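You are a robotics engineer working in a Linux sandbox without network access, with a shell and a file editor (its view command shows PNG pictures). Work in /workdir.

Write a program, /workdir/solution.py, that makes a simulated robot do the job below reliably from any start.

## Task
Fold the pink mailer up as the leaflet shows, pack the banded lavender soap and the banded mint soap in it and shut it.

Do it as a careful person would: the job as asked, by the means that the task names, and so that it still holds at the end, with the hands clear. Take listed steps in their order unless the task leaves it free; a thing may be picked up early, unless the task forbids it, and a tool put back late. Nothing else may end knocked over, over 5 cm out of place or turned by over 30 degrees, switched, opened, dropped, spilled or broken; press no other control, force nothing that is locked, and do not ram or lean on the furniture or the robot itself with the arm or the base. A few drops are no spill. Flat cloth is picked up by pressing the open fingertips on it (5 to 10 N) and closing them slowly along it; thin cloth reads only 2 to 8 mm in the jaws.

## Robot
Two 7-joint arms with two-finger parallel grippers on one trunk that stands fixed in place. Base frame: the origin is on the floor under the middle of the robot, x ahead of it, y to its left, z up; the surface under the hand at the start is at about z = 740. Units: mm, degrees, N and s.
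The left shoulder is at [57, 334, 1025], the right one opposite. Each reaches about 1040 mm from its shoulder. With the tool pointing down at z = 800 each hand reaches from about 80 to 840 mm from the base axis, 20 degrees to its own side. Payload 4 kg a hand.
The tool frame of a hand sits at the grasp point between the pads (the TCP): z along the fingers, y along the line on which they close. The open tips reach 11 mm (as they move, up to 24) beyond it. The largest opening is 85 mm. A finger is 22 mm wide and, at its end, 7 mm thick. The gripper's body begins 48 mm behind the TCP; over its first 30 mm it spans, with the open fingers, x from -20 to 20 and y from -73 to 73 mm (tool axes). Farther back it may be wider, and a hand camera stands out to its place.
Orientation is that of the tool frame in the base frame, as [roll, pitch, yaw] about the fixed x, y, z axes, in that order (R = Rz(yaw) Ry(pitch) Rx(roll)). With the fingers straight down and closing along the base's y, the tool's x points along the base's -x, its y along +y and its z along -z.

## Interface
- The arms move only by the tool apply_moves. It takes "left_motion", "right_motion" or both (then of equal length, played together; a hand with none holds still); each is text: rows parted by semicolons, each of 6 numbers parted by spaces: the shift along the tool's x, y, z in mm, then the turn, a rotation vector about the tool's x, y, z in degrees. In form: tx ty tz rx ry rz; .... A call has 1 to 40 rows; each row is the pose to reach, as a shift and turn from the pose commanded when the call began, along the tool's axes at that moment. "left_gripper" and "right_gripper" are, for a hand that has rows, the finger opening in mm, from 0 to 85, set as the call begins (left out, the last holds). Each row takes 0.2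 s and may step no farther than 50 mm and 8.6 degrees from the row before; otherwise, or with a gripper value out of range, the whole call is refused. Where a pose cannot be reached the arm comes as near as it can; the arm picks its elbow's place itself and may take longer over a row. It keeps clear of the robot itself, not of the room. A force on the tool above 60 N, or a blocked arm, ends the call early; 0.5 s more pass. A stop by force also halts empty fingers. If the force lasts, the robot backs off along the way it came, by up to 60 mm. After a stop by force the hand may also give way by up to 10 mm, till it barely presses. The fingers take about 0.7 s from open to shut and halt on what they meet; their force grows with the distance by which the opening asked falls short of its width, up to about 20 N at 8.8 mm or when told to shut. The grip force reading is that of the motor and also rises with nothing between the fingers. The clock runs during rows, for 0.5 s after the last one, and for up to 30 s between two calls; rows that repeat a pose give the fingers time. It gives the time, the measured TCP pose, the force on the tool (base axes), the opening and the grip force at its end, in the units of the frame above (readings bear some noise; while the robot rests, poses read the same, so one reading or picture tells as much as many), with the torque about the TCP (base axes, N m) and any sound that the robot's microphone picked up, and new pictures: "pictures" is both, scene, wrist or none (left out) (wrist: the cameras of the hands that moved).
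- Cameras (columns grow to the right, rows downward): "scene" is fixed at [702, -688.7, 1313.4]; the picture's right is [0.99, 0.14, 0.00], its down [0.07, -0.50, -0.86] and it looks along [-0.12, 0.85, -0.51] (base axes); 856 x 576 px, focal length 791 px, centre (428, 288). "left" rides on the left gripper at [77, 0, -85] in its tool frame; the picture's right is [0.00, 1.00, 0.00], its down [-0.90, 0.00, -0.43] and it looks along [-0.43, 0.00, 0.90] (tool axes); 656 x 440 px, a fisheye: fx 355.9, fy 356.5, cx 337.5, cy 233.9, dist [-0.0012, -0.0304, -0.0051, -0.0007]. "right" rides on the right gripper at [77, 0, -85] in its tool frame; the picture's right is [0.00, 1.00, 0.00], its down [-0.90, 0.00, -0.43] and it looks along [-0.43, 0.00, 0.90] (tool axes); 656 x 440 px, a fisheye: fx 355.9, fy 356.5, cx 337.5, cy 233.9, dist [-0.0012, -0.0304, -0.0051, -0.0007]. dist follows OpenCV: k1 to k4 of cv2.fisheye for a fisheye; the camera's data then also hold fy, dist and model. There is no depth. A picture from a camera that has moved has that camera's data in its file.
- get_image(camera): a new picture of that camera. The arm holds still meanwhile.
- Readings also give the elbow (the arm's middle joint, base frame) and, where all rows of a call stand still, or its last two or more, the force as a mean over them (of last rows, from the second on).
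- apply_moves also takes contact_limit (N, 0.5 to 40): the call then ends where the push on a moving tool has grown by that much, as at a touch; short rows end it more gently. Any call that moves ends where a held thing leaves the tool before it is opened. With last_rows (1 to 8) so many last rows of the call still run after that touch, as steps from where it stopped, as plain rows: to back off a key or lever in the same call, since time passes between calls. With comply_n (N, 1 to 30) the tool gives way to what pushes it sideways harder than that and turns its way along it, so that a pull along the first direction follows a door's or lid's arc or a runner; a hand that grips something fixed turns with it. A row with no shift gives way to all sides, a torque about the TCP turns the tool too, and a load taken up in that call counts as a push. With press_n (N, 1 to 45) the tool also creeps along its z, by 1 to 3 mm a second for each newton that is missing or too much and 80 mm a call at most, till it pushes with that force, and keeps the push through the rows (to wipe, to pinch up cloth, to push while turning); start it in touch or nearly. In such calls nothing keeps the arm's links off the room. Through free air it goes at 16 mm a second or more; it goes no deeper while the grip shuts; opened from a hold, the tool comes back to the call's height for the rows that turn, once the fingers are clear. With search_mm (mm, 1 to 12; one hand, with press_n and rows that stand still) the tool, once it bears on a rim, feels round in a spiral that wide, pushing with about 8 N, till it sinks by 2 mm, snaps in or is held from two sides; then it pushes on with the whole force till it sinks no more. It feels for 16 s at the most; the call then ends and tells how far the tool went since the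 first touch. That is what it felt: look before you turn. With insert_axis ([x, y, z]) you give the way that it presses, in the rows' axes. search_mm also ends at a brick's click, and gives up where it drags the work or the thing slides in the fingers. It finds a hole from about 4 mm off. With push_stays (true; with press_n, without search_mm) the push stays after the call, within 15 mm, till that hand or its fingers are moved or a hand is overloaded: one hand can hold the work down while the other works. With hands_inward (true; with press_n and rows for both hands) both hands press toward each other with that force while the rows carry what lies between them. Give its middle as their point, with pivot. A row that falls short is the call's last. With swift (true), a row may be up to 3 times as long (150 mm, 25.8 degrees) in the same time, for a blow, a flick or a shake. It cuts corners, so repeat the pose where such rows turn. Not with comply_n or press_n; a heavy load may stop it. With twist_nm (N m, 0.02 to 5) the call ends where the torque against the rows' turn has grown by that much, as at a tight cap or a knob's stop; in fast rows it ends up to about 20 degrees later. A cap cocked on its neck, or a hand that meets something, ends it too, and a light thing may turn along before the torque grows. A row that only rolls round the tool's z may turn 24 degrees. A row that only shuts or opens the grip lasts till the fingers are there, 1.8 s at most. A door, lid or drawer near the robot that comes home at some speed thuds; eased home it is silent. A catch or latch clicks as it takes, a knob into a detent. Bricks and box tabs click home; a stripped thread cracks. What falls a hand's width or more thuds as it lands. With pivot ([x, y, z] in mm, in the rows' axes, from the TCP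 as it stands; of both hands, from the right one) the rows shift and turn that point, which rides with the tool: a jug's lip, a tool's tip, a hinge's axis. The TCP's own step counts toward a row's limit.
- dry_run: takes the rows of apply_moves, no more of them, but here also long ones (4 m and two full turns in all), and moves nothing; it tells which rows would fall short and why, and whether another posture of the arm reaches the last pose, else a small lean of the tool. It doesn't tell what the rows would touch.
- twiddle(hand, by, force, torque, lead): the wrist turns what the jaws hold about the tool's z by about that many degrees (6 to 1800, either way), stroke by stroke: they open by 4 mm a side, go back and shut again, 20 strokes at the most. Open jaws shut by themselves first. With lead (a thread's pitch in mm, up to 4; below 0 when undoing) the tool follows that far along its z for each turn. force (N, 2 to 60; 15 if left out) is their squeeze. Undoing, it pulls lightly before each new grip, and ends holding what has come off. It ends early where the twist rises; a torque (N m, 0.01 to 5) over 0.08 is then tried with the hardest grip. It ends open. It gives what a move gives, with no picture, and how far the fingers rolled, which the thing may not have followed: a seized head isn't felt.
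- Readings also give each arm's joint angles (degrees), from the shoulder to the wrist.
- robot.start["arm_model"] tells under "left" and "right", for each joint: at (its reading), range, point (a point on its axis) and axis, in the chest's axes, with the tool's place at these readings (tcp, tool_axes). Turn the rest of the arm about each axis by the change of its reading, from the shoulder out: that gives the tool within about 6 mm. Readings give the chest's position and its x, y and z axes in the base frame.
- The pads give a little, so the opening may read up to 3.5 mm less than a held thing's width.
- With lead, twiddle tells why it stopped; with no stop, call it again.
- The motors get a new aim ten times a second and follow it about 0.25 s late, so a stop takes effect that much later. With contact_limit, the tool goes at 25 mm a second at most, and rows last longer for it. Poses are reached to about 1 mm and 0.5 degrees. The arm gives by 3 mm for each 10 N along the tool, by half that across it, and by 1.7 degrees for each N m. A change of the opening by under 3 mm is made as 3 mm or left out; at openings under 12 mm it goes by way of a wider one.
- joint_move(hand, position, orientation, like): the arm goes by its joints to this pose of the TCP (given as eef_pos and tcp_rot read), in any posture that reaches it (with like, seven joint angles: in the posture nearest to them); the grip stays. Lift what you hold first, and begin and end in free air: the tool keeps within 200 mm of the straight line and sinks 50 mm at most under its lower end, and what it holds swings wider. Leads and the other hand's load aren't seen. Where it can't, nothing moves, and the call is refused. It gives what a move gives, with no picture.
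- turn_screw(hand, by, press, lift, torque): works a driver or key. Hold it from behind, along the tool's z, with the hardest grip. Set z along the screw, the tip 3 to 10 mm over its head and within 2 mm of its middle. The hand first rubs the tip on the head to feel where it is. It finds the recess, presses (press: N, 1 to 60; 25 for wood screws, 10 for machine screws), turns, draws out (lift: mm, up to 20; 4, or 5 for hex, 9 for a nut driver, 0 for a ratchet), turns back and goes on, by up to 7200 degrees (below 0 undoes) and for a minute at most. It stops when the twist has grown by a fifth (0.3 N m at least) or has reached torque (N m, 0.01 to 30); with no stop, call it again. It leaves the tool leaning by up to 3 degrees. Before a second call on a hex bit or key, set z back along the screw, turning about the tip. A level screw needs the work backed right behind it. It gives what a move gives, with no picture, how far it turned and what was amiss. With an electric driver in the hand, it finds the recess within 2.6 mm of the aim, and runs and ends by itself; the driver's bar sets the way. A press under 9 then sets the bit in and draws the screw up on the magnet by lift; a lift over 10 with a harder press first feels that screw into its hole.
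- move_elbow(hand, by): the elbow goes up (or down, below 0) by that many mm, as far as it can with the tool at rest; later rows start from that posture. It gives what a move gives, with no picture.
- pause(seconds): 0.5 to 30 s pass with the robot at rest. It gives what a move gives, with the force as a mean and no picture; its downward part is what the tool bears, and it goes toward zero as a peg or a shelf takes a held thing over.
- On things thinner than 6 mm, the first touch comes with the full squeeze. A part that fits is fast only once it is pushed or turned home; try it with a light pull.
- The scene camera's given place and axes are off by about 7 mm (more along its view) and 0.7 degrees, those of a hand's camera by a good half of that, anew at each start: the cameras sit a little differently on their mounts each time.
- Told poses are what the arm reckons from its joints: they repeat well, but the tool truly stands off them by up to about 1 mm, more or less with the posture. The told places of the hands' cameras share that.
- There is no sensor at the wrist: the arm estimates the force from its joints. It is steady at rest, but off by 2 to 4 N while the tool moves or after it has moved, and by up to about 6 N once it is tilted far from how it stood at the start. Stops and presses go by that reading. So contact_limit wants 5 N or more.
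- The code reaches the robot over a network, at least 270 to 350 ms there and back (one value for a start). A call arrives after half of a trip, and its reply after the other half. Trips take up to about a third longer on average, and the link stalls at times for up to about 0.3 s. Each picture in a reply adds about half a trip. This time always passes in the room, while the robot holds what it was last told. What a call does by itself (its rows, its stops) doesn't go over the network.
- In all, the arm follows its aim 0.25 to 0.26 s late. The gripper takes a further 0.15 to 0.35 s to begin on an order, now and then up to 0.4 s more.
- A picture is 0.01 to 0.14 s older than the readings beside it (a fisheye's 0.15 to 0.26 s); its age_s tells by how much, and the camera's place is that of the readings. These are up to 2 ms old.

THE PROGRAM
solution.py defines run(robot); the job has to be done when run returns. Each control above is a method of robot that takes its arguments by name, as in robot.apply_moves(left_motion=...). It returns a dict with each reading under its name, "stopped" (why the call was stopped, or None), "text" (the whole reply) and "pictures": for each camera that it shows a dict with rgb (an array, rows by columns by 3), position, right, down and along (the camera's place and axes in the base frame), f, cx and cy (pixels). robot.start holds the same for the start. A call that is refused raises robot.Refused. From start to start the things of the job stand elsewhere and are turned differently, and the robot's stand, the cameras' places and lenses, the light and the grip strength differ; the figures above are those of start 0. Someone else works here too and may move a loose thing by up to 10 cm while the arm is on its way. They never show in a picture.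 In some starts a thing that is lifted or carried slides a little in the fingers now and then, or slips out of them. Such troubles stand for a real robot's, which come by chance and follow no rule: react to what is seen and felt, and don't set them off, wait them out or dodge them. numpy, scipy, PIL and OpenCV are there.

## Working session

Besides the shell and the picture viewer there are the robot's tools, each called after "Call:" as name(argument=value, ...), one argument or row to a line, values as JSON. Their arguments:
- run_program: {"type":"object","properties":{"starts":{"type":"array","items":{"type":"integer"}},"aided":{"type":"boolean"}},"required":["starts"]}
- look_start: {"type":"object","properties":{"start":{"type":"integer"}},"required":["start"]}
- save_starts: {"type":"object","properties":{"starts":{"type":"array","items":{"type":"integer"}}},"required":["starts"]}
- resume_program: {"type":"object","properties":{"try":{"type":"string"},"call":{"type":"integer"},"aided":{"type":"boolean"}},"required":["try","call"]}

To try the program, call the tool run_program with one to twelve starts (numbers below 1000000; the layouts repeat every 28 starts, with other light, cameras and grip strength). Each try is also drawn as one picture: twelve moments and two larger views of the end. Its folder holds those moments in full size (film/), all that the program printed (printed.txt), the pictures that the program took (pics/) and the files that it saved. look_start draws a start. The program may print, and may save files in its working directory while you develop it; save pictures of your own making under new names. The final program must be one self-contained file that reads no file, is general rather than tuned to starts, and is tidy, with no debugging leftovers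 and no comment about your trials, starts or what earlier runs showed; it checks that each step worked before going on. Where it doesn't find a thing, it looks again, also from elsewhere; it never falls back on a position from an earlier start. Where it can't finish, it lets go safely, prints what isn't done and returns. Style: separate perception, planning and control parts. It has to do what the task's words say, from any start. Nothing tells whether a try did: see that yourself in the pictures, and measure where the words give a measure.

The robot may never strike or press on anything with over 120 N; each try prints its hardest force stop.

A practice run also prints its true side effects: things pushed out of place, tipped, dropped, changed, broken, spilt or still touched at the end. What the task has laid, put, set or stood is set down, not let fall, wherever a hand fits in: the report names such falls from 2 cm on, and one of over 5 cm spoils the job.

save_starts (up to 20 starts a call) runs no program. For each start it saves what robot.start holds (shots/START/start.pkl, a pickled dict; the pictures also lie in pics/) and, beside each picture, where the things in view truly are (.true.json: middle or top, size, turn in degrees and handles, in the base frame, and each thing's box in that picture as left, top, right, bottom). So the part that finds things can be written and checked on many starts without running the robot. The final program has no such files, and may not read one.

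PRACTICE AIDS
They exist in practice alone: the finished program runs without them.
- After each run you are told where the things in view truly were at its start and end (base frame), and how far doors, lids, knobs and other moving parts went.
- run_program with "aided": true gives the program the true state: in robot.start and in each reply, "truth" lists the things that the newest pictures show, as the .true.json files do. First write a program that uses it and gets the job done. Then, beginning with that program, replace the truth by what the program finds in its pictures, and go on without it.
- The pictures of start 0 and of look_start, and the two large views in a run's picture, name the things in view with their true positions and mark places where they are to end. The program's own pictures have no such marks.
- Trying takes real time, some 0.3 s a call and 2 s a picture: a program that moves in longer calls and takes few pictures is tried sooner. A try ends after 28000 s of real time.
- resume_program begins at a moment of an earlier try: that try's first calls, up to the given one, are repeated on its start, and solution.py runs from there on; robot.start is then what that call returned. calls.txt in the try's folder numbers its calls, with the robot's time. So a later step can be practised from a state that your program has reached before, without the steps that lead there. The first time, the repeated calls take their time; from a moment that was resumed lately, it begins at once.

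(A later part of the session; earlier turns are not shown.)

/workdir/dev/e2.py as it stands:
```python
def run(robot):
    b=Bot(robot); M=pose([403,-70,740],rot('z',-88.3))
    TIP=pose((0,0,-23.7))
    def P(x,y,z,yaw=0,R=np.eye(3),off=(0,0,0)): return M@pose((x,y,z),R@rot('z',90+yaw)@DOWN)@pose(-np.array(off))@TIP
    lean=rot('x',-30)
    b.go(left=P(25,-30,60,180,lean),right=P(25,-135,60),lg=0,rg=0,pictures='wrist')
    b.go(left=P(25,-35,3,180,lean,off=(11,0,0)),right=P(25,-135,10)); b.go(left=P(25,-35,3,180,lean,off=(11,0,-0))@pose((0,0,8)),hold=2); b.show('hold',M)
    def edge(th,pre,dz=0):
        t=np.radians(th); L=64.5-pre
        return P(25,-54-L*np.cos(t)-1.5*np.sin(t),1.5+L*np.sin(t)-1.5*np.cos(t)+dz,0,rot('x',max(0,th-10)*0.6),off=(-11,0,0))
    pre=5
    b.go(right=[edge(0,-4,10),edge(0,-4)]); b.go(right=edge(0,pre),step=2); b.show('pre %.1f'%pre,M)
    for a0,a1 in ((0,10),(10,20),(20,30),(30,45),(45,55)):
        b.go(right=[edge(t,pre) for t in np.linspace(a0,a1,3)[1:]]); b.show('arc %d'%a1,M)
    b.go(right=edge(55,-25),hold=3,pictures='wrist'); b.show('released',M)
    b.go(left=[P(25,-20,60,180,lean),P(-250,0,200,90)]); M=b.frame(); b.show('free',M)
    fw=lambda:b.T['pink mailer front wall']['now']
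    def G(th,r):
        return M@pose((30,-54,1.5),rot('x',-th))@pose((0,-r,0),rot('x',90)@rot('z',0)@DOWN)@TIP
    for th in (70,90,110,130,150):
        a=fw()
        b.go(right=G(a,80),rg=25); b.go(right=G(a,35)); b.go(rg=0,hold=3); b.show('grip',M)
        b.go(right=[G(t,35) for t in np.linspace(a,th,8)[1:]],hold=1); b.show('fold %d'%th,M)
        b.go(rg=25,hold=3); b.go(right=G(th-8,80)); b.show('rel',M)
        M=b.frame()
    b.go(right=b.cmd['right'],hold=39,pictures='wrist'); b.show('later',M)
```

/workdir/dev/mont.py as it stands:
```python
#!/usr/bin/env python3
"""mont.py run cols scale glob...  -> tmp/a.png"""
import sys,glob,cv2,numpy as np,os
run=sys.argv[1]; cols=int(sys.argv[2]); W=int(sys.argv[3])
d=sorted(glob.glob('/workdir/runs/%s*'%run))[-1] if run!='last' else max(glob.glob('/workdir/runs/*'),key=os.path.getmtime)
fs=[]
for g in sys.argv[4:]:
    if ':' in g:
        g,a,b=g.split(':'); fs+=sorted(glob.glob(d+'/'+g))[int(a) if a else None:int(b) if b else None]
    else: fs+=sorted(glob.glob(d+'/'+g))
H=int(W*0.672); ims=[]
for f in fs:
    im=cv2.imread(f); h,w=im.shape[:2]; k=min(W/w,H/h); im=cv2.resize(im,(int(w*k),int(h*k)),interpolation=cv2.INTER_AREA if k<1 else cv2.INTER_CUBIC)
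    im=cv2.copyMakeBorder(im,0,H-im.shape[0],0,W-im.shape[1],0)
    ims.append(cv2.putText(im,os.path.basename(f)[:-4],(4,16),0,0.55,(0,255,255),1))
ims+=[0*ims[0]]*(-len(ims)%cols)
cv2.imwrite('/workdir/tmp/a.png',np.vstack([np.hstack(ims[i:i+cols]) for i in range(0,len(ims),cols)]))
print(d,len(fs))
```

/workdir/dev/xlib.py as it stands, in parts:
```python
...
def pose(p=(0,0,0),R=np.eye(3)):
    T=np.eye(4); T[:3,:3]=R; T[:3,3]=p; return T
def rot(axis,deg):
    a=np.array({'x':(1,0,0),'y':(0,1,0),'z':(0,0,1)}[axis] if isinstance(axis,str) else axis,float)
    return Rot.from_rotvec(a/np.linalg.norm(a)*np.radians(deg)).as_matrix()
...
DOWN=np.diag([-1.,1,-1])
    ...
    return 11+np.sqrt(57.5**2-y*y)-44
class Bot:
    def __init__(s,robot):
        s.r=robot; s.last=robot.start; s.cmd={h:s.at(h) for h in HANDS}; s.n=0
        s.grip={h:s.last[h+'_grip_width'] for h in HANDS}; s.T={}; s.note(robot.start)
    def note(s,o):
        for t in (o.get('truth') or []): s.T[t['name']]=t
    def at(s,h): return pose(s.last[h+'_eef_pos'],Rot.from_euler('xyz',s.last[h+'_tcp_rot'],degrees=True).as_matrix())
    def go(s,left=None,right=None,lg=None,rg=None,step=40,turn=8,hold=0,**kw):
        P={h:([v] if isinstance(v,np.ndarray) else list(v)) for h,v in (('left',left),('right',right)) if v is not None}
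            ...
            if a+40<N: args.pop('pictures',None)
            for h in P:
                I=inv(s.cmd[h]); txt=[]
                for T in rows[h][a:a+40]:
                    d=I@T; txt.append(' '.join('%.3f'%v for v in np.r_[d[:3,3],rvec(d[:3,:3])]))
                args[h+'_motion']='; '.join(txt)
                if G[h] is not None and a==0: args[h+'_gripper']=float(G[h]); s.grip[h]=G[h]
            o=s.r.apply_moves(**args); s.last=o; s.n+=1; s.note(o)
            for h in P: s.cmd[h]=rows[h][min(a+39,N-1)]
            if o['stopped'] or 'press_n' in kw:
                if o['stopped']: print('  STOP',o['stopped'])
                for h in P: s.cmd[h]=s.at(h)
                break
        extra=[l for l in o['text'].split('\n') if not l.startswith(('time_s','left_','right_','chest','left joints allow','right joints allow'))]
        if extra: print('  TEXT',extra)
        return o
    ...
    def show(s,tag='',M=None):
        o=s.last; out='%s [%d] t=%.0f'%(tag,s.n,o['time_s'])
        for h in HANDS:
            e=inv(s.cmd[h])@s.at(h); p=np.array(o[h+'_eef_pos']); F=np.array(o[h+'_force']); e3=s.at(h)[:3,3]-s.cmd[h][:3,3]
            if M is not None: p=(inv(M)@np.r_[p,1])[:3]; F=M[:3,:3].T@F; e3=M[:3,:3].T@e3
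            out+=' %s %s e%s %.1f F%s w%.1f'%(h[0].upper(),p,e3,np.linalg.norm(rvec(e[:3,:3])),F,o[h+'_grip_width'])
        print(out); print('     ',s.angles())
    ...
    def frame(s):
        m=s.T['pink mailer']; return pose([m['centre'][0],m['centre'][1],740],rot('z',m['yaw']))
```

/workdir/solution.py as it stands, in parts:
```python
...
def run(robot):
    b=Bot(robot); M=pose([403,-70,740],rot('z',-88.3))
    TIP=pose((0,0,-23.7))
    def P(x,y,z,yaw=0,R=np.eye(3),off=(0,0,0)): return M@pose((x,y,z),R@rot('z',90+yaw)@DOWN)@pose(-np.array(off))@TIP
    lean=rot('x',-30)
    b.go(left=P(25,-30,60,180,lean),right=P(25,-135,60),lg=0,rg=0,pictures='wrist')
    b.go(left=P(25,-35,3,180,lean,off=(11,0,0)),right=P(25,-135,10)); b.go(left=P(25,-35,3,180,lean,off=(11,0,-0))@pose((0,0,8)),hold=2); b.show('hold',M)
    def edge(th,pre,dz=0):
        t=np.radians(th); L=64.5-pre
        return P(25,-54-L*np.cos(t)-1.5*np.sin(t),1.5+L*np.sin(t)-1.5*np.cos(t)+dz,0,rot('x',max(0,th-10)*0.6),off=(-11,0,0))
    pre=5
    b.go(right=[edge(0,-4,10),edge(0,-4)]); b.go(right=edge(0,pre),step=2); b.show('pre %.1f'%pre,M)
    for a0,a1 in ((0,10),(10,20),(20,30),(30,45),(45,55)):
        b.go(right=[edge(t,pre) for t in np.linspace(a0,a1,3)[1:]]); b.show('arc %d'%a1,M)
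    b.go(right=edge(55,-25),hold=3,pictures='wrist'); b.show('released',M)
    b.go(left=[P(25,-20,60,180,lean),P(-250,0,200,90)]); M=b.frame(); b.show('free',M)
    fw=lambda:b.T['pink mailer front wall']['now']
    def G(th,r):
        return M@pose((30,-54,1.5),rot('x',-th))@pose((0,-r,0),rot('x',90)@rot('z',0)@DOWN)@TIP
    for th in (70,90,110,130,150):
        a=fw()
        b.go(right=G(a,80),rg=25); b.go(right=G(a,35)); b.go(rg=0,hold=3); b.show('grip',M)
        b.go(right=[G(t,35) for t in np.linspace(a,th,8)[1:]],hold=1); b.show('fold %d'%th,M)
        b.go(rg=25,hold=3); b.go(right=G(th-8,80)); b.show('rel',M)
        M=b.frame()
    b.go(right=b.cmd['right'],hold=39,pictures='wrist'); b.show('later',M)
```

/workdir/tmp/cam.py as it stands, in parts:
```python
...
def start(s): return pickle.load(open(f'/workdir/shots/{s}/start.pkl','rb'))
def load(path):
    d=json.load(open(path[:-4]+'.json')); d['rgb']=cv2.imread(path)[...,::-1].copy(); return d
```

Call:
run_program(
  starts=[2],
  aided=true,
)

```text
start 2: the program ran to its end; ended at 90 s after 43 calls; force stops 2, the hardest at 67 N; side effects: gm end0 tipped; gm side1 tipped; gm side1 was pushed out of place; gm end0 was pushed out of place; picture: runs/007_start2/film.png
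truly, at the start (base frame, mm): pink mailer middle [403.0, -70.0, 741.0], turned -88.0 degrees; banded lavender soap middle [446.0, 253.0, 749.0], turned 87.0 degrees; pink mailer inside top [407.0, -70.0, 743.0], turned -88.0 degrees; banded mint soap middle [686.0, -225.0, 749.0], turned 72.0 degrees; short mould wall middle [540.0, -337.0, 761.0], turned 180.0 degrees; long mould wall middle [485.0, -393.0, 761.0], turned 180.0 degrees; long mould wall middle [485.0, -445.0, 761.0], turned 180.0 degrees; short mould wall middle [365.0, -337.0, 761.0], turned 180.0 degrees; pink mailer right inner wall middle [408.0, -262.0, 741.0], turned to 0.0 degrees (shut 90.0, open 0.0); pink mailer right wall top middle [407.0, -227.0, 741.0], turned to 0.0 degrees (shut 90.0, open 0.0); pink mailer right back ear middle [491.0, -177.0, 741.0], turned to 0.0 degrees (shut 90.0, open 0.0); pink mailer right lid wing middle [577.0, -166.0, 741.0], turned to 0.0 degrees (shut 90.0, open 0.0); pink mailer right outer wall middle [406.0, -191.0, 741.0], turned to -0.0 degrees (shut 90.0, open 0.0); pink mailer left inner wall middle [398.0, 122.0, 741.0], turned to 0.0 degrees (shut 90.0, open 0.0); pink mailer left wall top middle [399.0, 87.0, 741.0], turned to 0.0 degrees (shut 90.0, open 0.0); pink mailer left outer wall middle [400.0, 51.0, 741.0], turned to -0.0 degrees (shut 90.0, open 0.0)
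truly, at the end (base frame, mm): pink mailer middle [399.0, -32.0, 742.0], turned -100.0 degrees; banded lavender soap middle [446.0, 253.0, 749.0], turned 87.0 degrees; pink mailer inside top [403.0, -33.0, 743.0], turned -100.0 degrees; banded mint soap middle [686.0, -225.0, 749.0], turned 72.0 degrees; pink mailer right inner wall middle [366.0, -221.0, 742.0], turned to -0.3 degrees (shut 90.0, open 0.0); pink mailer right wall top middle [372.0, -187.0, 742.0], turned to -0.2 degrees (shut 90.0, open 0.0); pink mailer right outer wall middle [378.0, -151.0, 742.0], turned to 0.3 degrees (shut 90.0, open 0.0); pink mailer right back ear middle [464.0, -154.0, 742.0], turned to 0.0 degrees (shut 90.0, open 0.0); short mould wall middle [369.0, -358.0, 746.0], turned -179.0 degrees; pink mailer right front ear middle [297.0, -125.0, 742.0], turned to 0.0 degrees (shut 90.0, open 0.0); pink mailer right lid wing middle [551.0, -161.0, 742.0], turned to 0.0 degrees (shut 90.0, open 0.0); short mould wall middle [540.0, -339.0, 761.0], turned -177.0 degrees; pink mailer left outer wall middle [419.0, 87.0, 742.0], turned to 0.0 degrees (shut 90.0, open 0.0); pink mailer back wall middle [484.0, -47.0, 741.0], turned to 0.0 degrees (shut 90.0, open 0.0); pink mailer left front ear middle [333.0, 90.0, 742.0], turned to 0.0 degrees (shut 90.0, open 0.0); pink mailer left wall top middle [425.0, 123.0, 742.0], turned to 0.1 degrees (shut 90.0, open 0.0)
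truly, parts that move: pink mailer right inner wall turns from 90 (shut) to 0 (open) degrees: 0 at the start, -0.5 to 0.1 on the way, -0.3 at the end; pink mailer right wall top turns from 90 (shut) to 0 (open) degrees: 0 at the start, -0.3 to 0 on the way, -0.2 at the end; pink mailer right back ear turns from 90 (shut) to 0 (open) degrees: 0 at the start, 0 to 0 on the way, 0 at the end; pink mailer right lid wing turns from 90 (shut) to 0 (open) degrees: 0 at the start, 0 to 0 on the way, 0 at the end; pink mailer right outer wall turns from 90 (shut) to 0 (open) degrees: -0 at the start, -0 to 0.4 on the way, 0.3 at the end; pink mailer left inner wall turns from 90 (shut) to 0 (open) degrees: 0 at the start, 0 to 0 on the way, 0 at the end; pink mailer left wall top turns from 90 (shut) to 0 (open) degrees: 0 at the start, 0 to 0.1 on the way, 0.1 at the end; pink mailer left outer wall turns from 90 (shut) to 0 (open) degrees: -0 at the start, -0 to -0 on the way, 0 at the end
 y-88.0 t0 
  TEXT ['right hand out of reach, approached as far as the arm can: row 7 (row 7: the arm would meet the other arm; short by 6.0 mm and 5.0 degrees)']
fold 130 [34] t=62 L [-95.1   7.6 194.9] e[154.9   6.3 -28.8] 174.8 F[0.2 0.8 0.5] w0.0 R [85.8 49.  44. ] e[55.8 65.3 -2.5] 90.5 F[-0.6  1.5 -0.4] w0.0
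      [403.0, -70.0, 741.0] y-88.0 t0 
rel [36] t=65 L [-95.    7.5 194.7] e[155.    6.2 -29. ] 174.8 F[0.5 0.3 0.7] w0.0 R [76.8 27.3 84.8] e[46.8 26.4 -4.6] 90.8 F[ 0.3  1.3 -0.9] w24.8
      [403.0, -70.0, 741.0] y-88.0 t0 
  STOP stopped in row 13 (right hand): the force on the tool passed its limit at 67 N (the readings are from after the stop); the commanded pose is now the measured one
  TEXT ['stops so far: 1, the hardest at 67 N', 'stopped in row 13 (right hand): the force on the tool passed its limit at 67 N (the readings are from after the stop); the commanded pose is now the measured one']
  STOP stopped in row 5 (right hand): the force on the tool passed its limit at 60 N (the readings are from after the stop); the commanded pose is now the measured one
  TEXT ['stops so far: 2, the hardest at 67 N', 'stopped in row 5 (right hand): the force on the tool passed its limit at 60 N (the readings are from after the stop); the commanded pose is now the measured one']
  TEXT ['stops so far: 2, the hardest at 67 N']
grip [39] t=76 L [-95.    7.5 194.8] e[155.    6.2 -28.9] 174.8 F[ 0.2 -0.8  0.8] w0.0 R [134.   10.   44.5] e[ 0.1 -0.1  0.1] 1.1 F[ 3.  -0.1 -1.8] w0.0
      [399.0, -32.0, 742.0] y-100.0 t0 
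  TEXT ['right hand out of reach, approached as far as the arm can: row 1 (row 1: joint 4, 7 at its end (1 is at the shoulder); short by 9.0 mm and 4.0 degrees)', 'stops so far: 2, the hardest at 67 N']
fold 150 [40] t=77 L [-95.    7.5 194.7] e[155.    6.2 -29. ] 174.8 F[-0.5 -0.9  0.8] w0.0 R [127.3   2.4  43.7] e[97.3  5.5 12.9] 151.6 F[ 0.9  2.5 -1.2] w0.0
      [399.0, -32.0, 742.0] y-100.0 t0 
  TEXT ['stops so far: 2, the hardest at 67 N']
  TEXT ['stops so far: 2, the hardest at 67 N']
rel [42] t=81 L [-95.2   7.3 194.7] e[154.8   6.  -29. ] 174.8 F[ 0.1 -0.9  0.9] w0.0 R [155.9 -23.7  54.5] e[125.9 -51.4 -10.8] 151.5 F[-13.3   9.6  26.2] w21.1
      [399.0, -32.0, 742.0] y-100.0 t0 
  TEXT ['stops so far: 2, the hardest at 67 N']
later [43] t=90 L [-58.   -2.1 194.9] e[150.1  38.1 -28.8] 174.8 F[ 0.3 -0.9  0.7] w0.0 R [194.4  19.4  54.2] e[134.1 -24.4 -11.1] 151.3 F[-11.7   4.8  25.5] w21.5
      [399.0, -32.0, 742.0] y-100.0 t0
```

```bash
cd /workdir; head -22 runs/007_start2/printed.txt | cut -c1-230; dev/mont.py last 3 500 'film/0[1-6]*'
```

```text
  TEXT ['left hand out of reach, approached as far as the arm can: row 13 (row 13: joint 6, 7 at its end (1 is at the shoulder); short by 10.0 mm and 5.0 degrees)']
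hold [3] t=7 L [-83.3  -7.6 131.7] e[-108.3   29.   109.6] 83.2 F[ 0.5 -0.   0.9] w0.0 R [133.2 -26.2  98.9] e[108.2 108.8  65.2] 0.9 F[ 1.2 -1.   2.3] w0.0
      [403.0, -70.0, 741.0] y-88.0 t0 
pre 5.0 [5] t=10 L [-83.3  -7.6 131.8] e[-108.3   29.   109.7] 83.2 F[ 0.7 -0.1  0.8] w0.0 R [133.  -15.5  88.5] e[108.  109.   64.8] 0.9 F[ 1.3 -0.7  1.1] w0.0
      [403.0, -70.0, 741.0] y-88.0 t0 
arc 10 [6] t=11 L [-83.3  -7.6 131.7] e[-108.3   29.   109.6] 83.2 F[ 0.6 -0.1  0.9] w0.0 R [133.6 -14.3  99.6] e[108.6 109.6  65.5] 0.9 F[ 1.3  0.3 -1.3] w0.0
      [403.0, -70.0, 741.0] y-88.0 t0 
arc 20 [7] t=12 L [-83.3  -7.6 131.8] e[-108.3   29.   109.7] 83.2 F[ 0.6 -0.3  0.4] w0.0 R [133.2 -15.5 108.1] e[108.2 108.4  65.2] 0.7 F[-0.5 -0.2 -0.6] w0.0
      [403.0, -70.0, 741.0] y-88.0 t0 
arc 30 [8] t=14 L [-83.3  -7.6 131.8] e[-108.3   29.   109.7] 83.2 F[ 0.8 -0.6  0.3] w0.0 R [133.7 -13.5 115.4] e[108.7 108.5  64.6] 0.7 F[ 1.2 -0.9  0.1] w0.0
      [403.0, -70.0, 741.0] y-88.0 t0 
arc 45 [9] t=15 L [-83.3  -7.5 131.7] e[-108.3   29.1  109.6] 83.3 F[ 0.7 -0.3 -0.3] w0.0 R [133.1  -7.3 125.2] e[108.1 108.6  64.5] 0.8 F[-1.1  0.5 -1. ] w0.0
      [403.0, -70.0, 741.0] y-88.0 t0 
arc 55 [10] t=16 L [-83.3  -7.6 131.7] e[-108.3   29.   109.6] 83.3 F[ 0.7 -0.3 -0.3] w0.0 R [133.5  -0.8 130.8] e[108.5 109.2  65.3] 0.9 F[0.7 1.4 0.5] w0.0
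      [403.0, -70.0, 741.0] y-88.0 t0 
released [11] t=18 L [-83.2  -7.7 131.8] e[-108.2   28.9  109.7] 83.2 F[ 0.6 -0.8 -0.3] w0.0 R [133.2 -18.  155.3] e[108.2 109.2  65.2] 0.9 F[-0.6 -0.4 -1.6] w0.0
      [403.0, -70.0, 741.0] y-88.0 t0 
  TEXT ['left hand out of reach, approached as far as the arm can: row 3 (row 3: joint 6, 7 at its end (1 is at the shoulder); short by 23.0 mm and 7.0 degrees)']
free [12] t=20 L [-94.5   7.6 194.9] e[155.5   6.3 -28.8] 174.8 F[-0.  -0.8 -0.5] w0.0 R [133.1 -18.7 155.2] e[108.8 108.6  65.1] 0.9 F[-0.6 -0.3 -1.7] w0.0
      [403.0, -70.0, 741.0] y-88.0 t0 
  TEXT ['right hand out of reach, approached as far as the arm can: row 2 (row 2: joint 4 at its end (1 is at the shoulder); short by 6.0 mm and 7.0 degrees)']
grip [15] t=25 L [-94.5   7.6 194.6] e[155.5   6.3 -29.1] 174.8 F[ 0.4 -1.8  0.1] w0.0 R [131.7   2.2 110.5] e[101.7 114.9 109. ] 97.6 F[-2.1  0.9 -0.9] w0.0
/workdir/runs/007_start2 6
```

View /workdir/tmp/a.png

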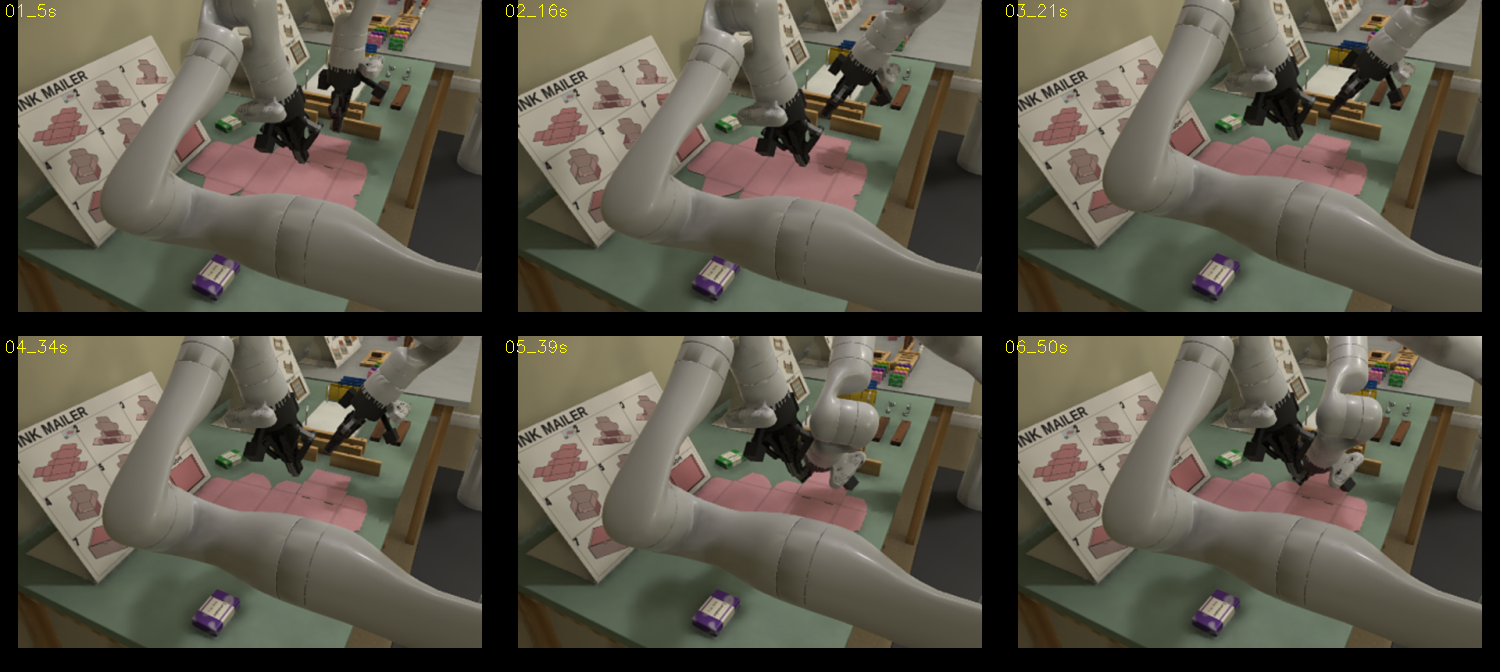

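```bash
cd /workdir; python3 - <<'E'
s=open('dev/xlib.py').read()
s=s.replace("            for h in P: s.cmd[h]=rows[h][min(a+39,N-1)]\n","""            LOG.append((dict(s.cmd),{h:rows[h][a:a+40] for h in P},{k:v for k,v in o.items() if k!='pictures'}))
            pickle.dump(LOG,open('log.pkl','wb'))
            if 'out of reach' in o['text']:
                print([l for l in o['text'].split('\\n') if 'out of reach' in l or 'joint angles' in l]); raise SystemExit_()
            for h in P: s.cmd[h]=rows[h][min(a+39,N-1)]
""")
s=s.replace("class Bot:","LOG=[]\nclass SystemExit_(Exception): pass\ndef run(robot):\n    try: main(robot)\n    except SystemExit_: print('ABORT')\n    for i in range(3): print('.'*800)\nclass Bot:")
open('dev/xlib.py','w').write(s)
s=open('dev/e2.py').read()
s=s.replace("def run(","def main(").replace("b.go(left=P(25,-30,60,180,lean),right=P(25,-135,60)","b.go(left=[P(-100,30,200,90),P(0,0,120,170),P(25,-30,60,180,lean)],right=[P(200,-100,200),P(100,-135,120),P(25,-135,60)]").replace("P(-250,0,200,90)","P(-200,60,150,170)")
s=s.replace("max(0,th-10)*0.6","-max(0,th-10)*0.0")
open('dev/e2.py','w').write(s)
E
sed -i "s/    for i in range(3): print('.'\*800)//" dev/xlib.py
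./mk dev/xlib.py dev/e2.py
```

```text
(no output)
```

Call:
run_program(
  starts=[2],
  aided=true,
)

```text
start 2: the program ran to its end; ended at 27 s after 13 calls; force stops 0; side effects: none; picture: runs/008_start2/film.png
truly, at the start (base frame, mm): pink mailer middle [403.0, -70.0, 741.0], turned -88.0 degrees; banded lavender soap middle [446.0, 253.0, 749.0], turned 87.0 degrees; pink mailer inside top [407.0, -70.0, 743.0], turned -88.0 degrees; banded mint soap middle [686.0, -225.0, 749.0], turned 72.0 degrees; short mould wall middle [540.0, -337.0, 761.0], turned 180.0 degrees; long mould wall middle [485.0, -393.0, 761.0], turned 180.0 degrees; long mould wall middle [485.0, -445.0, 761.0], turned 180.0 degrees; short mould wall middle [365.0, -337.0, 761.0], turned 180.0 degrees; pink mailer right inner wall middle [408.0, -262.0, 741.0], turned to 0.0 degrees (shut 90.0, open 0.0); pink mailer right wall top middle [407.0, -227.0, 741.0], turned to 0.0 degrees (shut 90.0, open 0.0); pink mailer right back ear middle [491.0, -177.0, 741.0], turned to 0.0 degrees (shut 90.0, open 0.0); pink mailer right lid wing middle [577.0, -166.0, 741.0], turned to 0.0 degrees (shut 90.0, open 0.0); pink mailer right outer wall middle [406.0, -191.0, 741.0], turned to -0.0 degrees (shut 90.0, open 0.0); pink mailer left inner wall middle [398.0, 122.0, 741.0], turned to 0.0 degrees (shut 90.0, open 0.0); pink mailer left wall top middle [399.0, 87.0, 741.0], turned to 0.0 degrees (shut 90.0, open 0.0); pink mailer left outer wall middle [400.0, 51.0, 741.0], turned to -0.0 degrees (shut 90.0, open 0.0)
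truly, at the end (base frame, mm): pink mailer middle [404.0, -71.0, 742.0], turned -89.0 degrees; banded lavender soap middle [446.0, 253.0, 749.0], turned 87.0 degrees; pink mailer inside top [408.0, -71.0, 743.0], turned -89.0 degrees; banded mint soap middle [686.0, -225.0, 749.0], turned 72.0 degrees; pink mailer front wall middle [318.0, -73.0, 742.0], turned to 0.0 degrees (shut 90.0, open 0.0); pink mailer right front ear middle [322.0, -182.0, 742.0], turned to 0.0 degrees (shut 90.0, open 0.0); pink mailer left front ear middle [316.0, 36.0, 742.0], turned to 0.0 degrees (shut 90.0, open 0.0); pink mailer right outer wall middle [407.0, -192.0, 742.0], turned to 0.0 degrees (shut 90.0, open 0.0); pink mailer left inner wall middle [399.0, 121.0, 742.0], turned to -0.0 degrees (shut 90.0, open 0.0); pink mailer left wall top middle [400.0, 86.0, 742.0], turned to -0.0 degrees (shut 90.0, open 0.0); pink mailer left back ear middle [486.0, 40.0, 742.0], turned to 0.0 degrees (shut 90.0, open 0.0); pink mailer left outer wall middle [401.0, 50.0, 742.0], turned to 0.0 degrees (shut 90.0, open 0.0); pink mailer right wall top middle [408.0, -228.0, 742.0], turned to -0.0 degrees (shut 90.0, open 0.0); pink mailer right inner wall middle [409.0, -263.0, 742.0], turned to -0.0 degrees (shut 90.0, open 0.0); pink mailer back wall middle [491.0, -69.0, 742.0], turned to -0.0 degrees (shut 90.0, open 0.0); pink mailer left lid wing middle [573.0, 34.0, 742.0], turned to 0.0 degrees (shut 90.0, open 0.0)
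truly, parts that move: pink mailer right inner wall turns from 90 (shut) to 0 (open) degrees: 0 at the start, 0 to 0 on the way, -0 at the end; pink mailer right wall top turns from 90 (shut) to 0 (open) degrees: 0 at the start, 0 to 0 on the way, -0 at the end; pink mailer right back ear turns from 90 (shut) to 0 (open) degrees: 0 at the start, 0 to 0 on the way, 0 at the end; pink mailer right lid wing turns from 90 (shut) to 0 (open) degrees: 0 at the start, 0 to 0 on the way, 0 at the end; pink mailer right outer wall turns from 90 (shut) to 0 (open) degrees: -0 at the start, -0 to -0 on the way, 0 at the end; pink mailer left inner wall turns from 90 (shut) to 0 (open) degrees: 0 at the start, 0 to 0 on the way, -0 at the end; pink mailer left wall top turns from 90 (shut) to 0 (open) degrees: 0 at the start, 0 to 0 on the way, -0 at the end; pink mailer left outer wall turns from 90 (shut) to 0 (open) degrees: -0 at the start, -0 to -0 on the way, 0 at the end
hold [3] t=9 L [ 24.1 -33.   28.7] e[-0.9  3.6  6.6] 0.3 F[-4.5  1.6 12.2] w0.0 R [  25.  -135.4   33.2] e[-0.  -0.4 -0.5] 0.2 F[2.3 1.7 2.5] w0.0
      [403.0, -70.0, 741.0] y-88.0 t0 
pre 5.0 [5] t=12 L [ 24.7 -32.7  28.8] e[-0.3  3.9  6.7] 0.4 F[-3.7  1.7 11.8] w0.0 R [  25.3 -128.5   23.8] e[ 0.3 -4.   0.1] 0.5 F[ 0.2 -6.6  3.5] w0.0
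      [404.0, -71.0, 741.0] y-89.0 t0 
arc 10 [6] t=14 L [ 25.  -32.5  28.8] e[0.  4.2 6.7] 0.4 F[-3.2  2.2 11.3] w0.0 R [  25.3 -127.7   32.8] e[ 0.3 -3.9 -1.3] 0.6 F[ 1.7 -7.5 -1.3] w0.0
      [404.0, -71.0, 741.0] y-89.0 t0 FW=7
arc 20 [7] t=15 L [ 25.3 -32.4  28.8] e[0.3 4.3 6.7] 0.4 F[-3.   2.4 11. ] w0.0 R [  25.2 -121.5   44. ] e[ 0.2 -0.1 -0.1] 0.1 F[ 0.   1.3 -0.7] w0.0
      [404.0, -71.0, 741.0] y-89.0 t0 
arc 30 [8] t=16 L [ 25.3 -32.4  28.8] e[0.3 4.3 6.7] 0.4 F[-2.8  2.4 11.1] w0.0 R [  25.6 -117.5   53.6] e[ 0.6 -0.2 -0.1] 0.2 F[0.1 1.3 0. ] w0.0
      [404.0, -71.0, 741.0] y-89.0 t0 
arc 45 [9] t=18 L [ 25.3 -32.4  28.8] e[0.3 4.3 6.7] 0.4 F[-2.8  2.2 11.1] w0.0 R [  24.3 -108.3   66.5] e[-0.7 -0.1  0.3] 0.2 F[ 0.9 -0.1 -0.6] w0.0
      [404.0, -71.0, 741.0] y-89.0 t0 
arc 55 [10] t=19 L [ 25.3 -32.5  28.8] e[0.3 4.2 6.7] 0.4 F[-2.9  2.3 11.1] w0.0 R [  25.1 -100.7   73.2] e[ 0.1 -0.3  0.1] 0.2 F[-1.4 -0.3  1.7] w0.0
      [404.0, -71.0, 741.0] y-89.0 t0 
released [11] t=20 L [ 25.3 -32.5  28.8] e[0.3 4.2 6.7] 0.4 F[-2.7  2.3 11.1] w0.0 R [  24.8 -117.7   97.6] e[-0.2 -0.1 -0.1] 0.2 F[0.  0.4 2. ] w0.0
      [404.0, -71.0, 741.0] y-89.0 t0 
free [12] t=24 L [-201.1   56.6  172.6] e[ 0.6  0.  -1.1] 0.3 F[ 1.  -2.1  0.7] w0.0 R [  25.3 -118.3   97.5] e[-0.1 -0.  -0.2] 0.2 F[-2.   0.6  0.8] w0.0
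      [404.0, -71.0, 742.0] y-89.0 t0 
['left_joint angles: [25.0, 26.3, -1.8, 98.6, 0.7, 55.1, -18.6]', 'right_joint angles: [62.9, 20.4, 17.7, 145.0, 68.9, -4.2, 52.8]', 'right hand out of reach, approached as far as the arm can: row 4 (row 4: joint 4 at its end (1 is at the shoulder); short by 8.0 mm and 9.0 degrees)']
ABORT
```

```bash
cd /workdir; cat > dev/kin.py <<'E'
import numpy as np,pickle
from scipy.spatial.transform import Rotation as Rot
def rodr(a,t):
    K=np.array([[0,-a[2],a[1]],[a[2],0,-a[0]],[-a[1],a[0],0]]); return np.eye(3)+np.sin(t)*K+(1-np.cos(t))*K@K
class Kin:
    def __init__(s,start,h):
        m=start['arm_model'][h]; C=np.array(start['chest axes']).T; c=np.array(start['chest position'])
        s.at=np.array(m['at']); s.P=np.array(m['point'])@C.T+c; s.A=np.array(m['axis'])@C.T; s.A/=np.linalg.norm(s.A,axis=1)[:,None]
        s.T=np.eye(4); s.T[:3,3]=C@m['tcp']+c; s.T[:3,:3]=Rot.from_matrix(C@np.array(m['tool_axes']).T).as_matrix()
        s.lo,s.hi=np.array(m['range']).T
    def fk(s,q):
        R=np.eye(3); t=np.zeros(3); P=np.zeros((7,3)); A=np.zeros((7,3))
        for i in range(7):
            P[i]=R@s.P[i]+t; A[i]=R@s.A[i]
            r=rodr(s.A[i],np.radians(q[i]-s.at[i])); t=t+R@(s.P[i]-r@s.P[i]); R=R@r
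        T=np.eye(4); T[:3,:3]=R@s.T[:3,:3]; T[:3,3]=R@s.T[:3,3]+t
        return T,P,A
    def jac(s,q):
        T,P,A=s.fk(q); return T,P,np.vstack([np.cross(A,T[:3,3]-P).T,A.T*300])
E
cat > tmp/k1.py <<'E'
import sys; sys.path[:0]=['dev','tmp']
from kin import *; from cam import start
np.set_printoptions(precision=1,suppress=True,linewidth=200)
L=pickle.load(open('runs/008_start2/log.pkl','rb')); st=start(2)
for h in ('left','right'):
    k=Kin(st,h); T,P,A=k.fk(np.zeros(7)); print(h,'zero\n',np.c_[P,A*100],T[:3].round(2).tolist())
    print(k.at)
    for c,rows,o in L:
        q=np.array(o[h+'_joint angles']); T,P,A=k.fk(q)
        if h in rows: print(q,T[:3,3]-o[h+'_eef_pos'],len(rows[h]),o['time_s'])
E
python3 tmp/k1.py; python3 - <<'E'
import pickle,numpy as np
for s in range(0,28,3):
    d=pickle.load(open(f'/workdir/shots/{s}/start.pkl','rb')); print(s,d['left_eef_pos'],d['left_tcp_rot'],d['left_joint angles'],d['right_eef_pos'],d['right_tcp_rot'],d['right_joint angles'])
E
```

```text
left zero
 [[  60.1  330.2  896.3    0.     0.  -100. ]
 [  60.2  335.6 1024.7    0.   100.     0. ]
 [  60.1  341.9 1235.1    0.    -0.   100. ]
 [  60.1  335.6 1445.4    0.   100.    -0. ]
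 [  60.1  329.2 1653.9   -0.    -0.   100. ]
 [  60.1  329.  1759.8    0.   100.    -0. ]
 [  60.1  328.8 1927.3    0.     0.   100. ]] [[-1.0, -0.0, 0.0, 60.02], [0.0, -1.0, 0.0, 328.82], [0.0, 0.0, 1.0, 2069.28]]
[ -4.5  20.9 -44.1  84.8  14.6  80.2 139.7]
[ 38.1  59.6  -7.   59.3 -14.7  83.4 -39.9] [ 0.3 -0.1 -0. ] 26 6.1
[ 38.8  62.8  -7.1  63.  -14.8  76.9 -38.8] [ 0.4  0.1 -0.2] 2 7.8
[ 38.9  62.5  -7.   63.5 -14.8  76.3 -38.9] [ 0.6 -0.2  0.1] 3 9.3
[ 25.   26.4  -1.8  98.5   0.7  55.1 -18.6] [ 0.6 -0.1 -0.1] 9 24.1
right zero
 [[  59.9 -329.8  896.3    0.     0.   100. ]
 [  59.9 -335.2 1024.7    0.   100.     0. ]
 [  59.9 -341.6 1235.1   -0.    -0.  -100. ]
 [  59.8 -335.2 1445.4    0.   100.    -0. ]
 [  59.9 -328.8 1653.9    0.    -0.  -100. ]
 [  59.9 -328.7 1759.8    0.   100.    -0. ]
 [  59.8 -328.4 1927.2    0.    -0.  -100. ]] [[-1.0, -0.0, -0.0, 59.8], [0.0, -1.0, 0.0, -328.45], [-0.0, 0.0, 1.0, 2069.3]]
[-36.9  38.7 -62.2  86.7  34.8  75.8 151.2]
[ 13.3  32.1 -46.9 128.   41.1  36.3  91.1] [-0.4 -0.1 -0.4] 26 6.1
[ 21.5  37.7 -36.1 130.6  52.3  27.2  81.4] [0.1 0.5 0. ] 2 7.8
[ 23.   38.8 -33.9 130.7  54.5  25.6  79.6] [0.3 0.6 0.2] 2 10.7
[ 21.3  39.5 -34.9 129.7  53.5  26.8  81.8] [ 0.3 -0.3 -0.4] 5 12.5
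[ 19.4  38.6 -37.2 129.3  51.4  28.5  84. ] [ 0.2 -0.3 -0.4] 2 13.8
[ 17.5  37.3 -39.3 128.5  49.3  30.5  86.2] [-0.4 -0.  -0.2] 2 15.0
[ 15.5  36.4 -41.4 127.6  47.2  32.6  88.7] [-0.2 -0.3  0. ] 2 16.2
[ 12.7  35.7 -44.1 125.6  44.5  35.7  92.4] [-0.  -0.5 -0.2] 2 17.6
[ 10.9  35.5 -45.4 124.3  43.2  37.3  94.6] [ 0.   0.3 -0.3] 2 18.9
[  9.2  31.7 -49.7 124.9  38.7  40.1  96. ] [0.1 0.3 0. ] 4 20.5
[ 62.9  20.4  17.7 145.   68.9  -4.2  52.8] [-0.4  0.1 -0.1] 16 26.6
0 [464.2, 282.4, 1017.1] [180.0, 0.0, 180.0] [-39.7, 33.4, -75.2, 92.6, 32.8, 79.7, 140.8] [510.2, -189.7, 1045.2] [180.0, 0.1, 179.8] [-14.5, 32.3, -55.6, 76.8, 26.4, 84.1, 140.5]
3 [516.0, 314.5, 981.3] [180.0, 0.1, 180.0] [-29.7, 31.8, -50.5, 88.2, 25.3, 72.0, 155.5] [513.6, -175.3, 976.5] [180.0, 0.0, -179.9] [-9.3, 34.1, -47.0, 84.1, 25.4, 72.8, 139.8]
6 [513.3, 179.2, 1038.1] [-179.9, 0.1, -179.8] [-6.8, 29.4, -42.1, 76.6, 19.5, 81.1, 145.3] [502.5, -205.8, 994.6] [-180.0, 0.0, -179.8] [-13.9, 30.3, -46.9, 85.9, 22.5, 73.6, 144.6]
9 [516.0, 170.8, 977.0] [180.0, -0.1, 179.9] [1.3, 29.8, -28.4, 83.6, 14.5, 70.3, 148.6] [473.3, -267.4, 1009.5] [180.0, 0.1, 179.9] [-37.4, 39.7, -81.2, 91.6, 39.5, 83.1, 133.1]
12 [444.3, 116.5, 1035.8] [-180.0, -0.1, -180.0] [5.8, 22.3, -33.9, 84.7, 12.5, 76.9, 139.5] [480.8, -253.7, 1081.0] [-180.0, 0.1, 179.9] [-30.9, 29.3, -68.5, 79.8, 27.1, 88.6, 144.5]
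15 [544.5, 310.8, 1000.3] [180.0, 0.0, 180.0] [-20.7, 31.0, -38.0, 80.2, 19.1, 75.3, 161.8] [524.9, -139.5, 1010.6] [180.0, 0.0, -179.9] [0.7, 32.8, -37.6, 75.1, 19.7, 78.5, 142.3]
18 [505.3, 201.4, 992.8] [180.0, 0.1, -179.9] [-13.5, 31.2, -47.7, 85.4, 23.5, 73.8, 143.2] [503.4, -206.5, 1044.3] [180.0, 0.1, 179.9] [-16.3, 29.7, -52.9, 79.3, 23.6, 82.3, 143.9]
21 [441.2, 623.1, 1020.2] [179.9, 0.0, 180.0] [-24.7, 25.1, 20.2, 80.1, -8.7, 76.2, -134.7] [373.3, 48.1, 1015.0] [-180.0, 0.0, -180.0] [50.6, 26.2, 0.6, 78.0, -0.3, 75.7, 130.0]
24 [501.7, 211.4, 1053.8] [-179.9, 0.1, -179.9] [-18.5, 30.2, -56.5, 78.3, 24.9, 84.3, 143.2] [525.1, -140.4, 1018.1] [180.0, 0.1, -179.9] [-0.3, 33.0, -39.8, 74.2, 20.7, 79.9, 141.7]
27 [437.6, 140.5, 1076.0] [-180.0, 0.0, -180.0] [0.9, 19.0, -36.5, 81.9, 11.2, 82.8, 142.8] [475.2, -263.7, 1017.4] [179.9, 0.1, 180.0] [-36.5, 38.1, -79.4, 90.2, 37.7, 83.2, 134.7]
```

```bash
cd /workdir; cat > dev/e2.py <<'E'
def main(robot):
    b=Bot(robot); M=b.frame()
    TIP=pose((0,0,-23.7))
    def P(x,y,z,yaw=0,R=np.eye(3),off=(0,0,0)): return M@pose((x,y,z),R@rot('z',90+yaw)@DOWN)@pose(-np.array(off))@TIP
    lean=rot('y',-25)@rot('x',-10)
    fw=lambda:b.T['pink mailer front wall']['now']
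    b.go(left=[P(-100,30,200,70),P(25,-30,60,130,lean)],right=[P(200,-100,200),P(25,-135,60)],lg=0,rg=0,pictures='wrist')
    b.go(left=P(25,-30,14,130,lean),right=P(25,-135,10)); b.go(left=P(25,-30,1,130,lean),hold=2); b.show('hold',M)
    def edge(th,pre,dz=0):
        t=np.radians(th); L=64.5-pre
        return P(25,-54-L*np.cos(t)-1.5*np.sin(t),1.5+L*np.sin(t)-1.5*np.cos(t)+dz,0,off=(-11,0,0))
    for pre,top,n in ((6,15,2),(6,30,4),(8,45,6),(10,45,3)):
        b.go(right=[edge(0,-8,40),edge(0,-8)]); b.go(right=edge(0,pre),step=4); b.show('pre %.1f'%pre,M)
        b.go(right=[edge(t,pre) for t in np.linspace(0,top,n+1)[1:]]); b.show('arc %d'%top,M)
        b.go(right=edge(top,-12),hold=1); b.show('released',M)
        if fw()>10: break
        b.go(right=edge(0,-8,50))
    def push(th,r=45):
        t=np.radians(th)
        return P(25,-54-r*np.cos(t)-1.5*np.sin(t),1.5+r*np.sin(t)-1.5*np.cos(t),0,rot('x',np.clip(95-th,0,35)),off=(-11,0,0))
    a=fw()
    if a<12: return
    b.go(right=[P(25,-140,40,0,rot('x',35),off=(-11,0,0)),P(25,-140,15,0,rot('x',35),off=(-11,0,0))])
    b.go(right=P(25,-112,15,0,rot('x',35),off=(-11,0,0)))
    for th in (50,70):
        b.go(right=[push(t,52) for t in np.linspace(max(a,20),th,4)]); b.show('push %d'%th,M)
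        b.go(right=push(20,56)); b.show('rel',M); a=fw()
    b.go(left=[P(25,0,60,130,lean),P(-60,30,60,130,lean),P(-70,-25,14,130,rot('y',-35))]); b.go(left=P(-70,-25,3,130,rot('y',-35))); b.show('hold',M)
    for th in (90,110):
        b.go(right=[push(t,50) for t in np.linspace(a-5,th,6)]); b.show('push %d'%th,M)
        b.go(right=[push(t,50) for t in np.linspace(th,th-55,4)]); b.show('rel',M); a=fw()
    b.go(right=b.cmd['right'],hold=39,pictures='both'); b.show('later',M)
E
./mk dev/xlib.py dev/e2.py
```

```text
(no output)
```

Call:
run_program(
  starts=[10],
  aided=true,
)

```text
start 10: the program ran to its end; ended at 36 s after 23 calls; force stops 0; side effects: mailer is still touched; picture: runs/009_start10/film.png
truly, at the start (base frame, mm): pink mailer middle [519.0, 8.0, 741.0], turned -70.0 degrees; banded lavender soap middle [521.0, 294.0, 749.0], turned -33.0 degrees; pink mailer inside top [523.0, 10.0, 743.0], turned -70.0 degrees; banded mint soap middle [846.0, -166.0, 749.0], turned -178.0 degrees; pink mailer right front ear middle [477.0, -123.0, 741.0], turned to -0.0 degrees (shut 90.0, open 0.0); pink mailer right inner wall middle [585.0, -172.0, 741.0], turned to 0.0 degrees (shut 90.0, open 0.0); pink mailer right wall top middle [573.0, -139.0, 741.0], turned to 0.0 degrees (shut 90.0, open 0.0); pink mailer left inner wall middle [453.0, 189.0, 741.0], turned to 0.0 degrees (shut 90.0, open 0.0); pink mailer left wall top middle [465.0, 155.0, 741.0], turned to 0.0 degrees (shut 90.0, open 0.0); pink mailer right outer wall middle [561.0, -105.0, 741.0], turned to -0.0 degrees (shut 90.0, open 0.0); pink mailer left outer wall middle [478.0, 122.0, 741.0], turned to -0.0 degrees (shut 90.0, open 0.0); pink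 mailer left front ear middle [402.0, 81.0, 741.0], turned to -0.0 degrees (shut 90.0, open 0.0); pink mailer left back ear middle [562.0, 140.0, 741.0], turned to 0.0 degrees (shut 90.0, open 0.0); pink mailer front wall middle [438.0, -21.0, 741.0], turned to 0.0 degrees (shut 90.0, open 0.0); pink mailer right back ear middle [637.0, -65.0, 741.0], turned to 0.0 degrees (shut 90.0, open 0.0); pink mailer left lid wing middle [646.0, 162.0, 741.0], turned to 0.0 degrees (shut 90.0, open 0.0)
truly, at the end (base frame, mm): pink mailer middle [526.0, 10.0, 741.0], turned -69.0 degrees; banded lavender soap middle [521.0, 294.0, 749.0], turned -33.0 degrees; pink mailer inside top [530.0, 12.0, 743.0], turned -69.0 degrees; banded mint soap middle [846.0, -166.0, 749.0], turned -178.0 degrees; pink mailer front wall middle [445.0, -20.0, 742.0], turned to 0.8 degrees (shut 90.0, open 0.0); pink mailer right front ear middle [485.0, -122.0, 742.0], turned to 0.0 degrees (shut 90.0, open 0.0); pink mailer right outer wall middle [569.0, -103.0, 742.0], turned to 0.0 degrees (shut 90.0, open 0.0); pink mailer back wall middle [607.0, 41.0, 742.0], turned to -0.0 degrees (shut 90.0, open 0.0); pink mailer left front ear middle [408.0, 82.0, 742.0], turned to 0.0 degrees (shut 90.0, open 0.0); pink mailer left outer wall middle [483.0, 123.0, 742.0], turned to 0.0 degrees (shut 90.0, open 0.0); pink mailer right wall top middle [581.0, -137.0, 742.0], turned to -0.0 degrees (shut 90.0, open 0.0); pink mailer right back ear middle [644.0, -62.0, 742.0], turned to 0.0 degrees (shut 90.0, open 0.0); pink mailer left back ear middle [567.0, 142.0, 742.0], turned to 0.1 degrees (shut 90.0, open 0.0); pink mailer left wall top middle [471.0, 157.0, 742.0], turned to 0.0 degrees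 (shut 90.0, open 0.0); pink mailer right inner wall middle [594.0, -170.0, 742.0], turned to -0.0 degrees (shut 90.0, open 0.0); pink mailer lid middle [686.0, 71.0, 742.0], turned to -0.0 degrees (shut 90.0, open 0.0)
truly, parts that move: pink mailer right front ear turns from 90 (shut) to 0 (open) degrees: -0 at the start, -0 to -0 on the way, 0 at the end; pink mailer right inner wall turns from 90 (shut) to 0 (open) degrees: 0 at the start, 0 to 0 on the way, -0 at the end; pink mailer right wall top turns from 90 (shut) to 0 (open) degrees: 0 at the start, 0 to 0 on the way, -0 at the end; pink mailer left inner wall turns from 90 (shut) to 0 (open) degrees: 0 at the start, 0 to 0 on the way, 0 at the end; pink mailer left wall top turns from 90 (shut) to 0 (open) degrees: 0 at the start, 0 to 0 on the way, 0 at the end; pink mailer right outer wall turns from 90 (shut) to 0 (open) degrees: -0 at the start, -0 to -0 on the way, 0 at the end; pink mailer left outer wall turns from 90 (shut) to 0 (open) degrees: -0 at the start, -0 to -0 on the way, 0 at the end; pink mailer left front ear turns from 90 (shut) to 0 (open) degrees: -0 at the start, -0 to -0 on the way, 0 at the end
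hold [3] t=8 L [ 15.3 -26.1  26.7] e[ 0.2 -0.2  4.5] 0.2 F[-0.9 -1.7  7.7] w0.0 R [  25.2 -135.5   34. ] e[ 0.2 -0.5  0.3] 0.1 F[-1.   0.4 -0.1] w0.0
      [519.0, 8.0, 741.0] y-70.0 t0 
pre 6.0 [5] t=11 L [ 15.3 -24.8  26.7] e[0.2 1.  4.5] 0.1 F[-0.3 -0.5  7.7] w0.0 R [  25.  -126.5   24. ] e[ 0.  -3.   0.3] 0.5 F[ 0.3 -6.7  1.4] w0.0
      [522.0, 9.0, 741.0] y-70.0 t0 
arc 15 [6] t=12 L [ 15.4 -24.7  26.7] e[0.3 1.2 4.5] 0.2 F[ 0.1 -0.8  7.3] w0.0 R [  25.1 -121.9   39.1] e[ 0.1 -0.   0.2] 0.1 F[-0.2  0.1 -1.1] w0.0
      [522.0, 9.0, 741.0] y-70.0 t0 
released [7] t=13 L [ 15.5 -24.7  26.7] e[0.4 1.2 4.5] 0.2 F[ 0.2 -0.7  7.2] w0.0 R [  25.2 -139.3   43.6] e[ 0.2 -0.   0. ] 0.1 F[-0.8  1.3 -1. ] w0.0
      [522.0, 9.0, 741.0] y-70.0 t0 
pre 6.0 [10] t=17 L [ 15.5 -24.7  26.7] e[0.4 1.2 4.5] 0.2 F[ 0.3 -0.6  7. ] w0.0 R [  25.2 -125.8   24. ] e[ 0.2 -2.3  0.3] 0.4 F[-0.5 -5.9  1.3] w0.0
      [522.0, 9.0, 741.0] y-70.0 t0 
arc 30 [11] t=19 L [ 15.6 -24.5  26.7] e[0.4 1.4 4.5] 0.2 F[ 0.7 -0.2  6.6] w0.0 R [  25.7 -116.4   53.2] e[ 0.7 -0.   0. ] 0.1 F[ 0.2 -1.7 -1.9] w0.0
      [523.0, 9.0, 741.0] y-70.0 t0 
released [12] t=20 L [ 15.6 -24.5  26.7] e[0.4 1.4 4.5] 0.2 F[ 0.6 -0.6  6.7] w0.0 R [  25.2 -132.1   62.5] e[ 0.2 -0.1  0.3] 0.1 F[-0.5 -0.8 -0.3] w0.0
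      [523.0, 9.0, 741.0] y-70.0 t0 
pre 8.0 [15] t=24 L [ 15.4 -24.2  26.6] e[0.3 1.6 4.4] 0.3 F[0.9 0.3 6.4] w0.0 R [  24.9 -125.1   24.1] e[-0.1 -3.6  0.4] 0.5 F[-1.1 -7.2  2.3] w0.0
      [523.0, 9.0, 741.0] y-70.0 t0 
arc 45 [16] t=26 L [ 15.5 -24.1  26.6] e[0.4 1.8 4.4] 0.3 F[0.7 0.3 6.5] w0.0 R [  25.5 -105.8   64.7] e[0.5 0.2 0.6] 0.1 F[-0.4 -0.1 -1.1] w0.0
      [524.0, 9.0, 741.0] y-70.0 t0 
released [17] t=27 L [ 15.5 -24.1  26.6] e[0.4 1.8 4.4] 0.3 F[0.8 0.1 6.4] w0.0 R [  24.9 -120.5   78.1] e[-0.1 -0.3 -0.1] 0.1 F[-0.9  0.1 -1. ] w0.0
      [524.0, 9.0, 741.0] y-70.0 t0 
pre 10.0 [20] t=32 L [ 15.6 -23.6  26.8] e[0.4 2.3 4.6] 0.3 F[1.4 0.9 6.2] w0.0 R [  25.  -122.6   24.1] e[-0.  -3.1  0.4] 0.5 F[-1.3 -7.4  2. ] w0.0
      [525.0, 10.0, 741.0] y-70.0 t0 
arc 45 [21] t=33 L [ 15.7 -23.8  26.7] e[0.6 2.1 4.5] 0.3 F[1.2 0.5 6.4] w0.0 R [  25.7 -104.8   62.4] e[ 0.7 -0.2 -0.3] 0.1 F[-0.5 -1.1 -0.5] w0.0
      [526.0, 10.0, 741.0] y-69.0 t0 
released [22] t=34 L [ 15.7 -23.8  26.7] e[0.6 2.1 4.5] 0.3 F[1.1 0.4 6.5] w0.0 R [  25.6 -120.2   78.4] e[ 0.6 -0.1  0.2] 0.1 F[-3.2  1.3 -0.4] w0.0
      [526.0, 10.0, 741.0] y-69.0 t0
```

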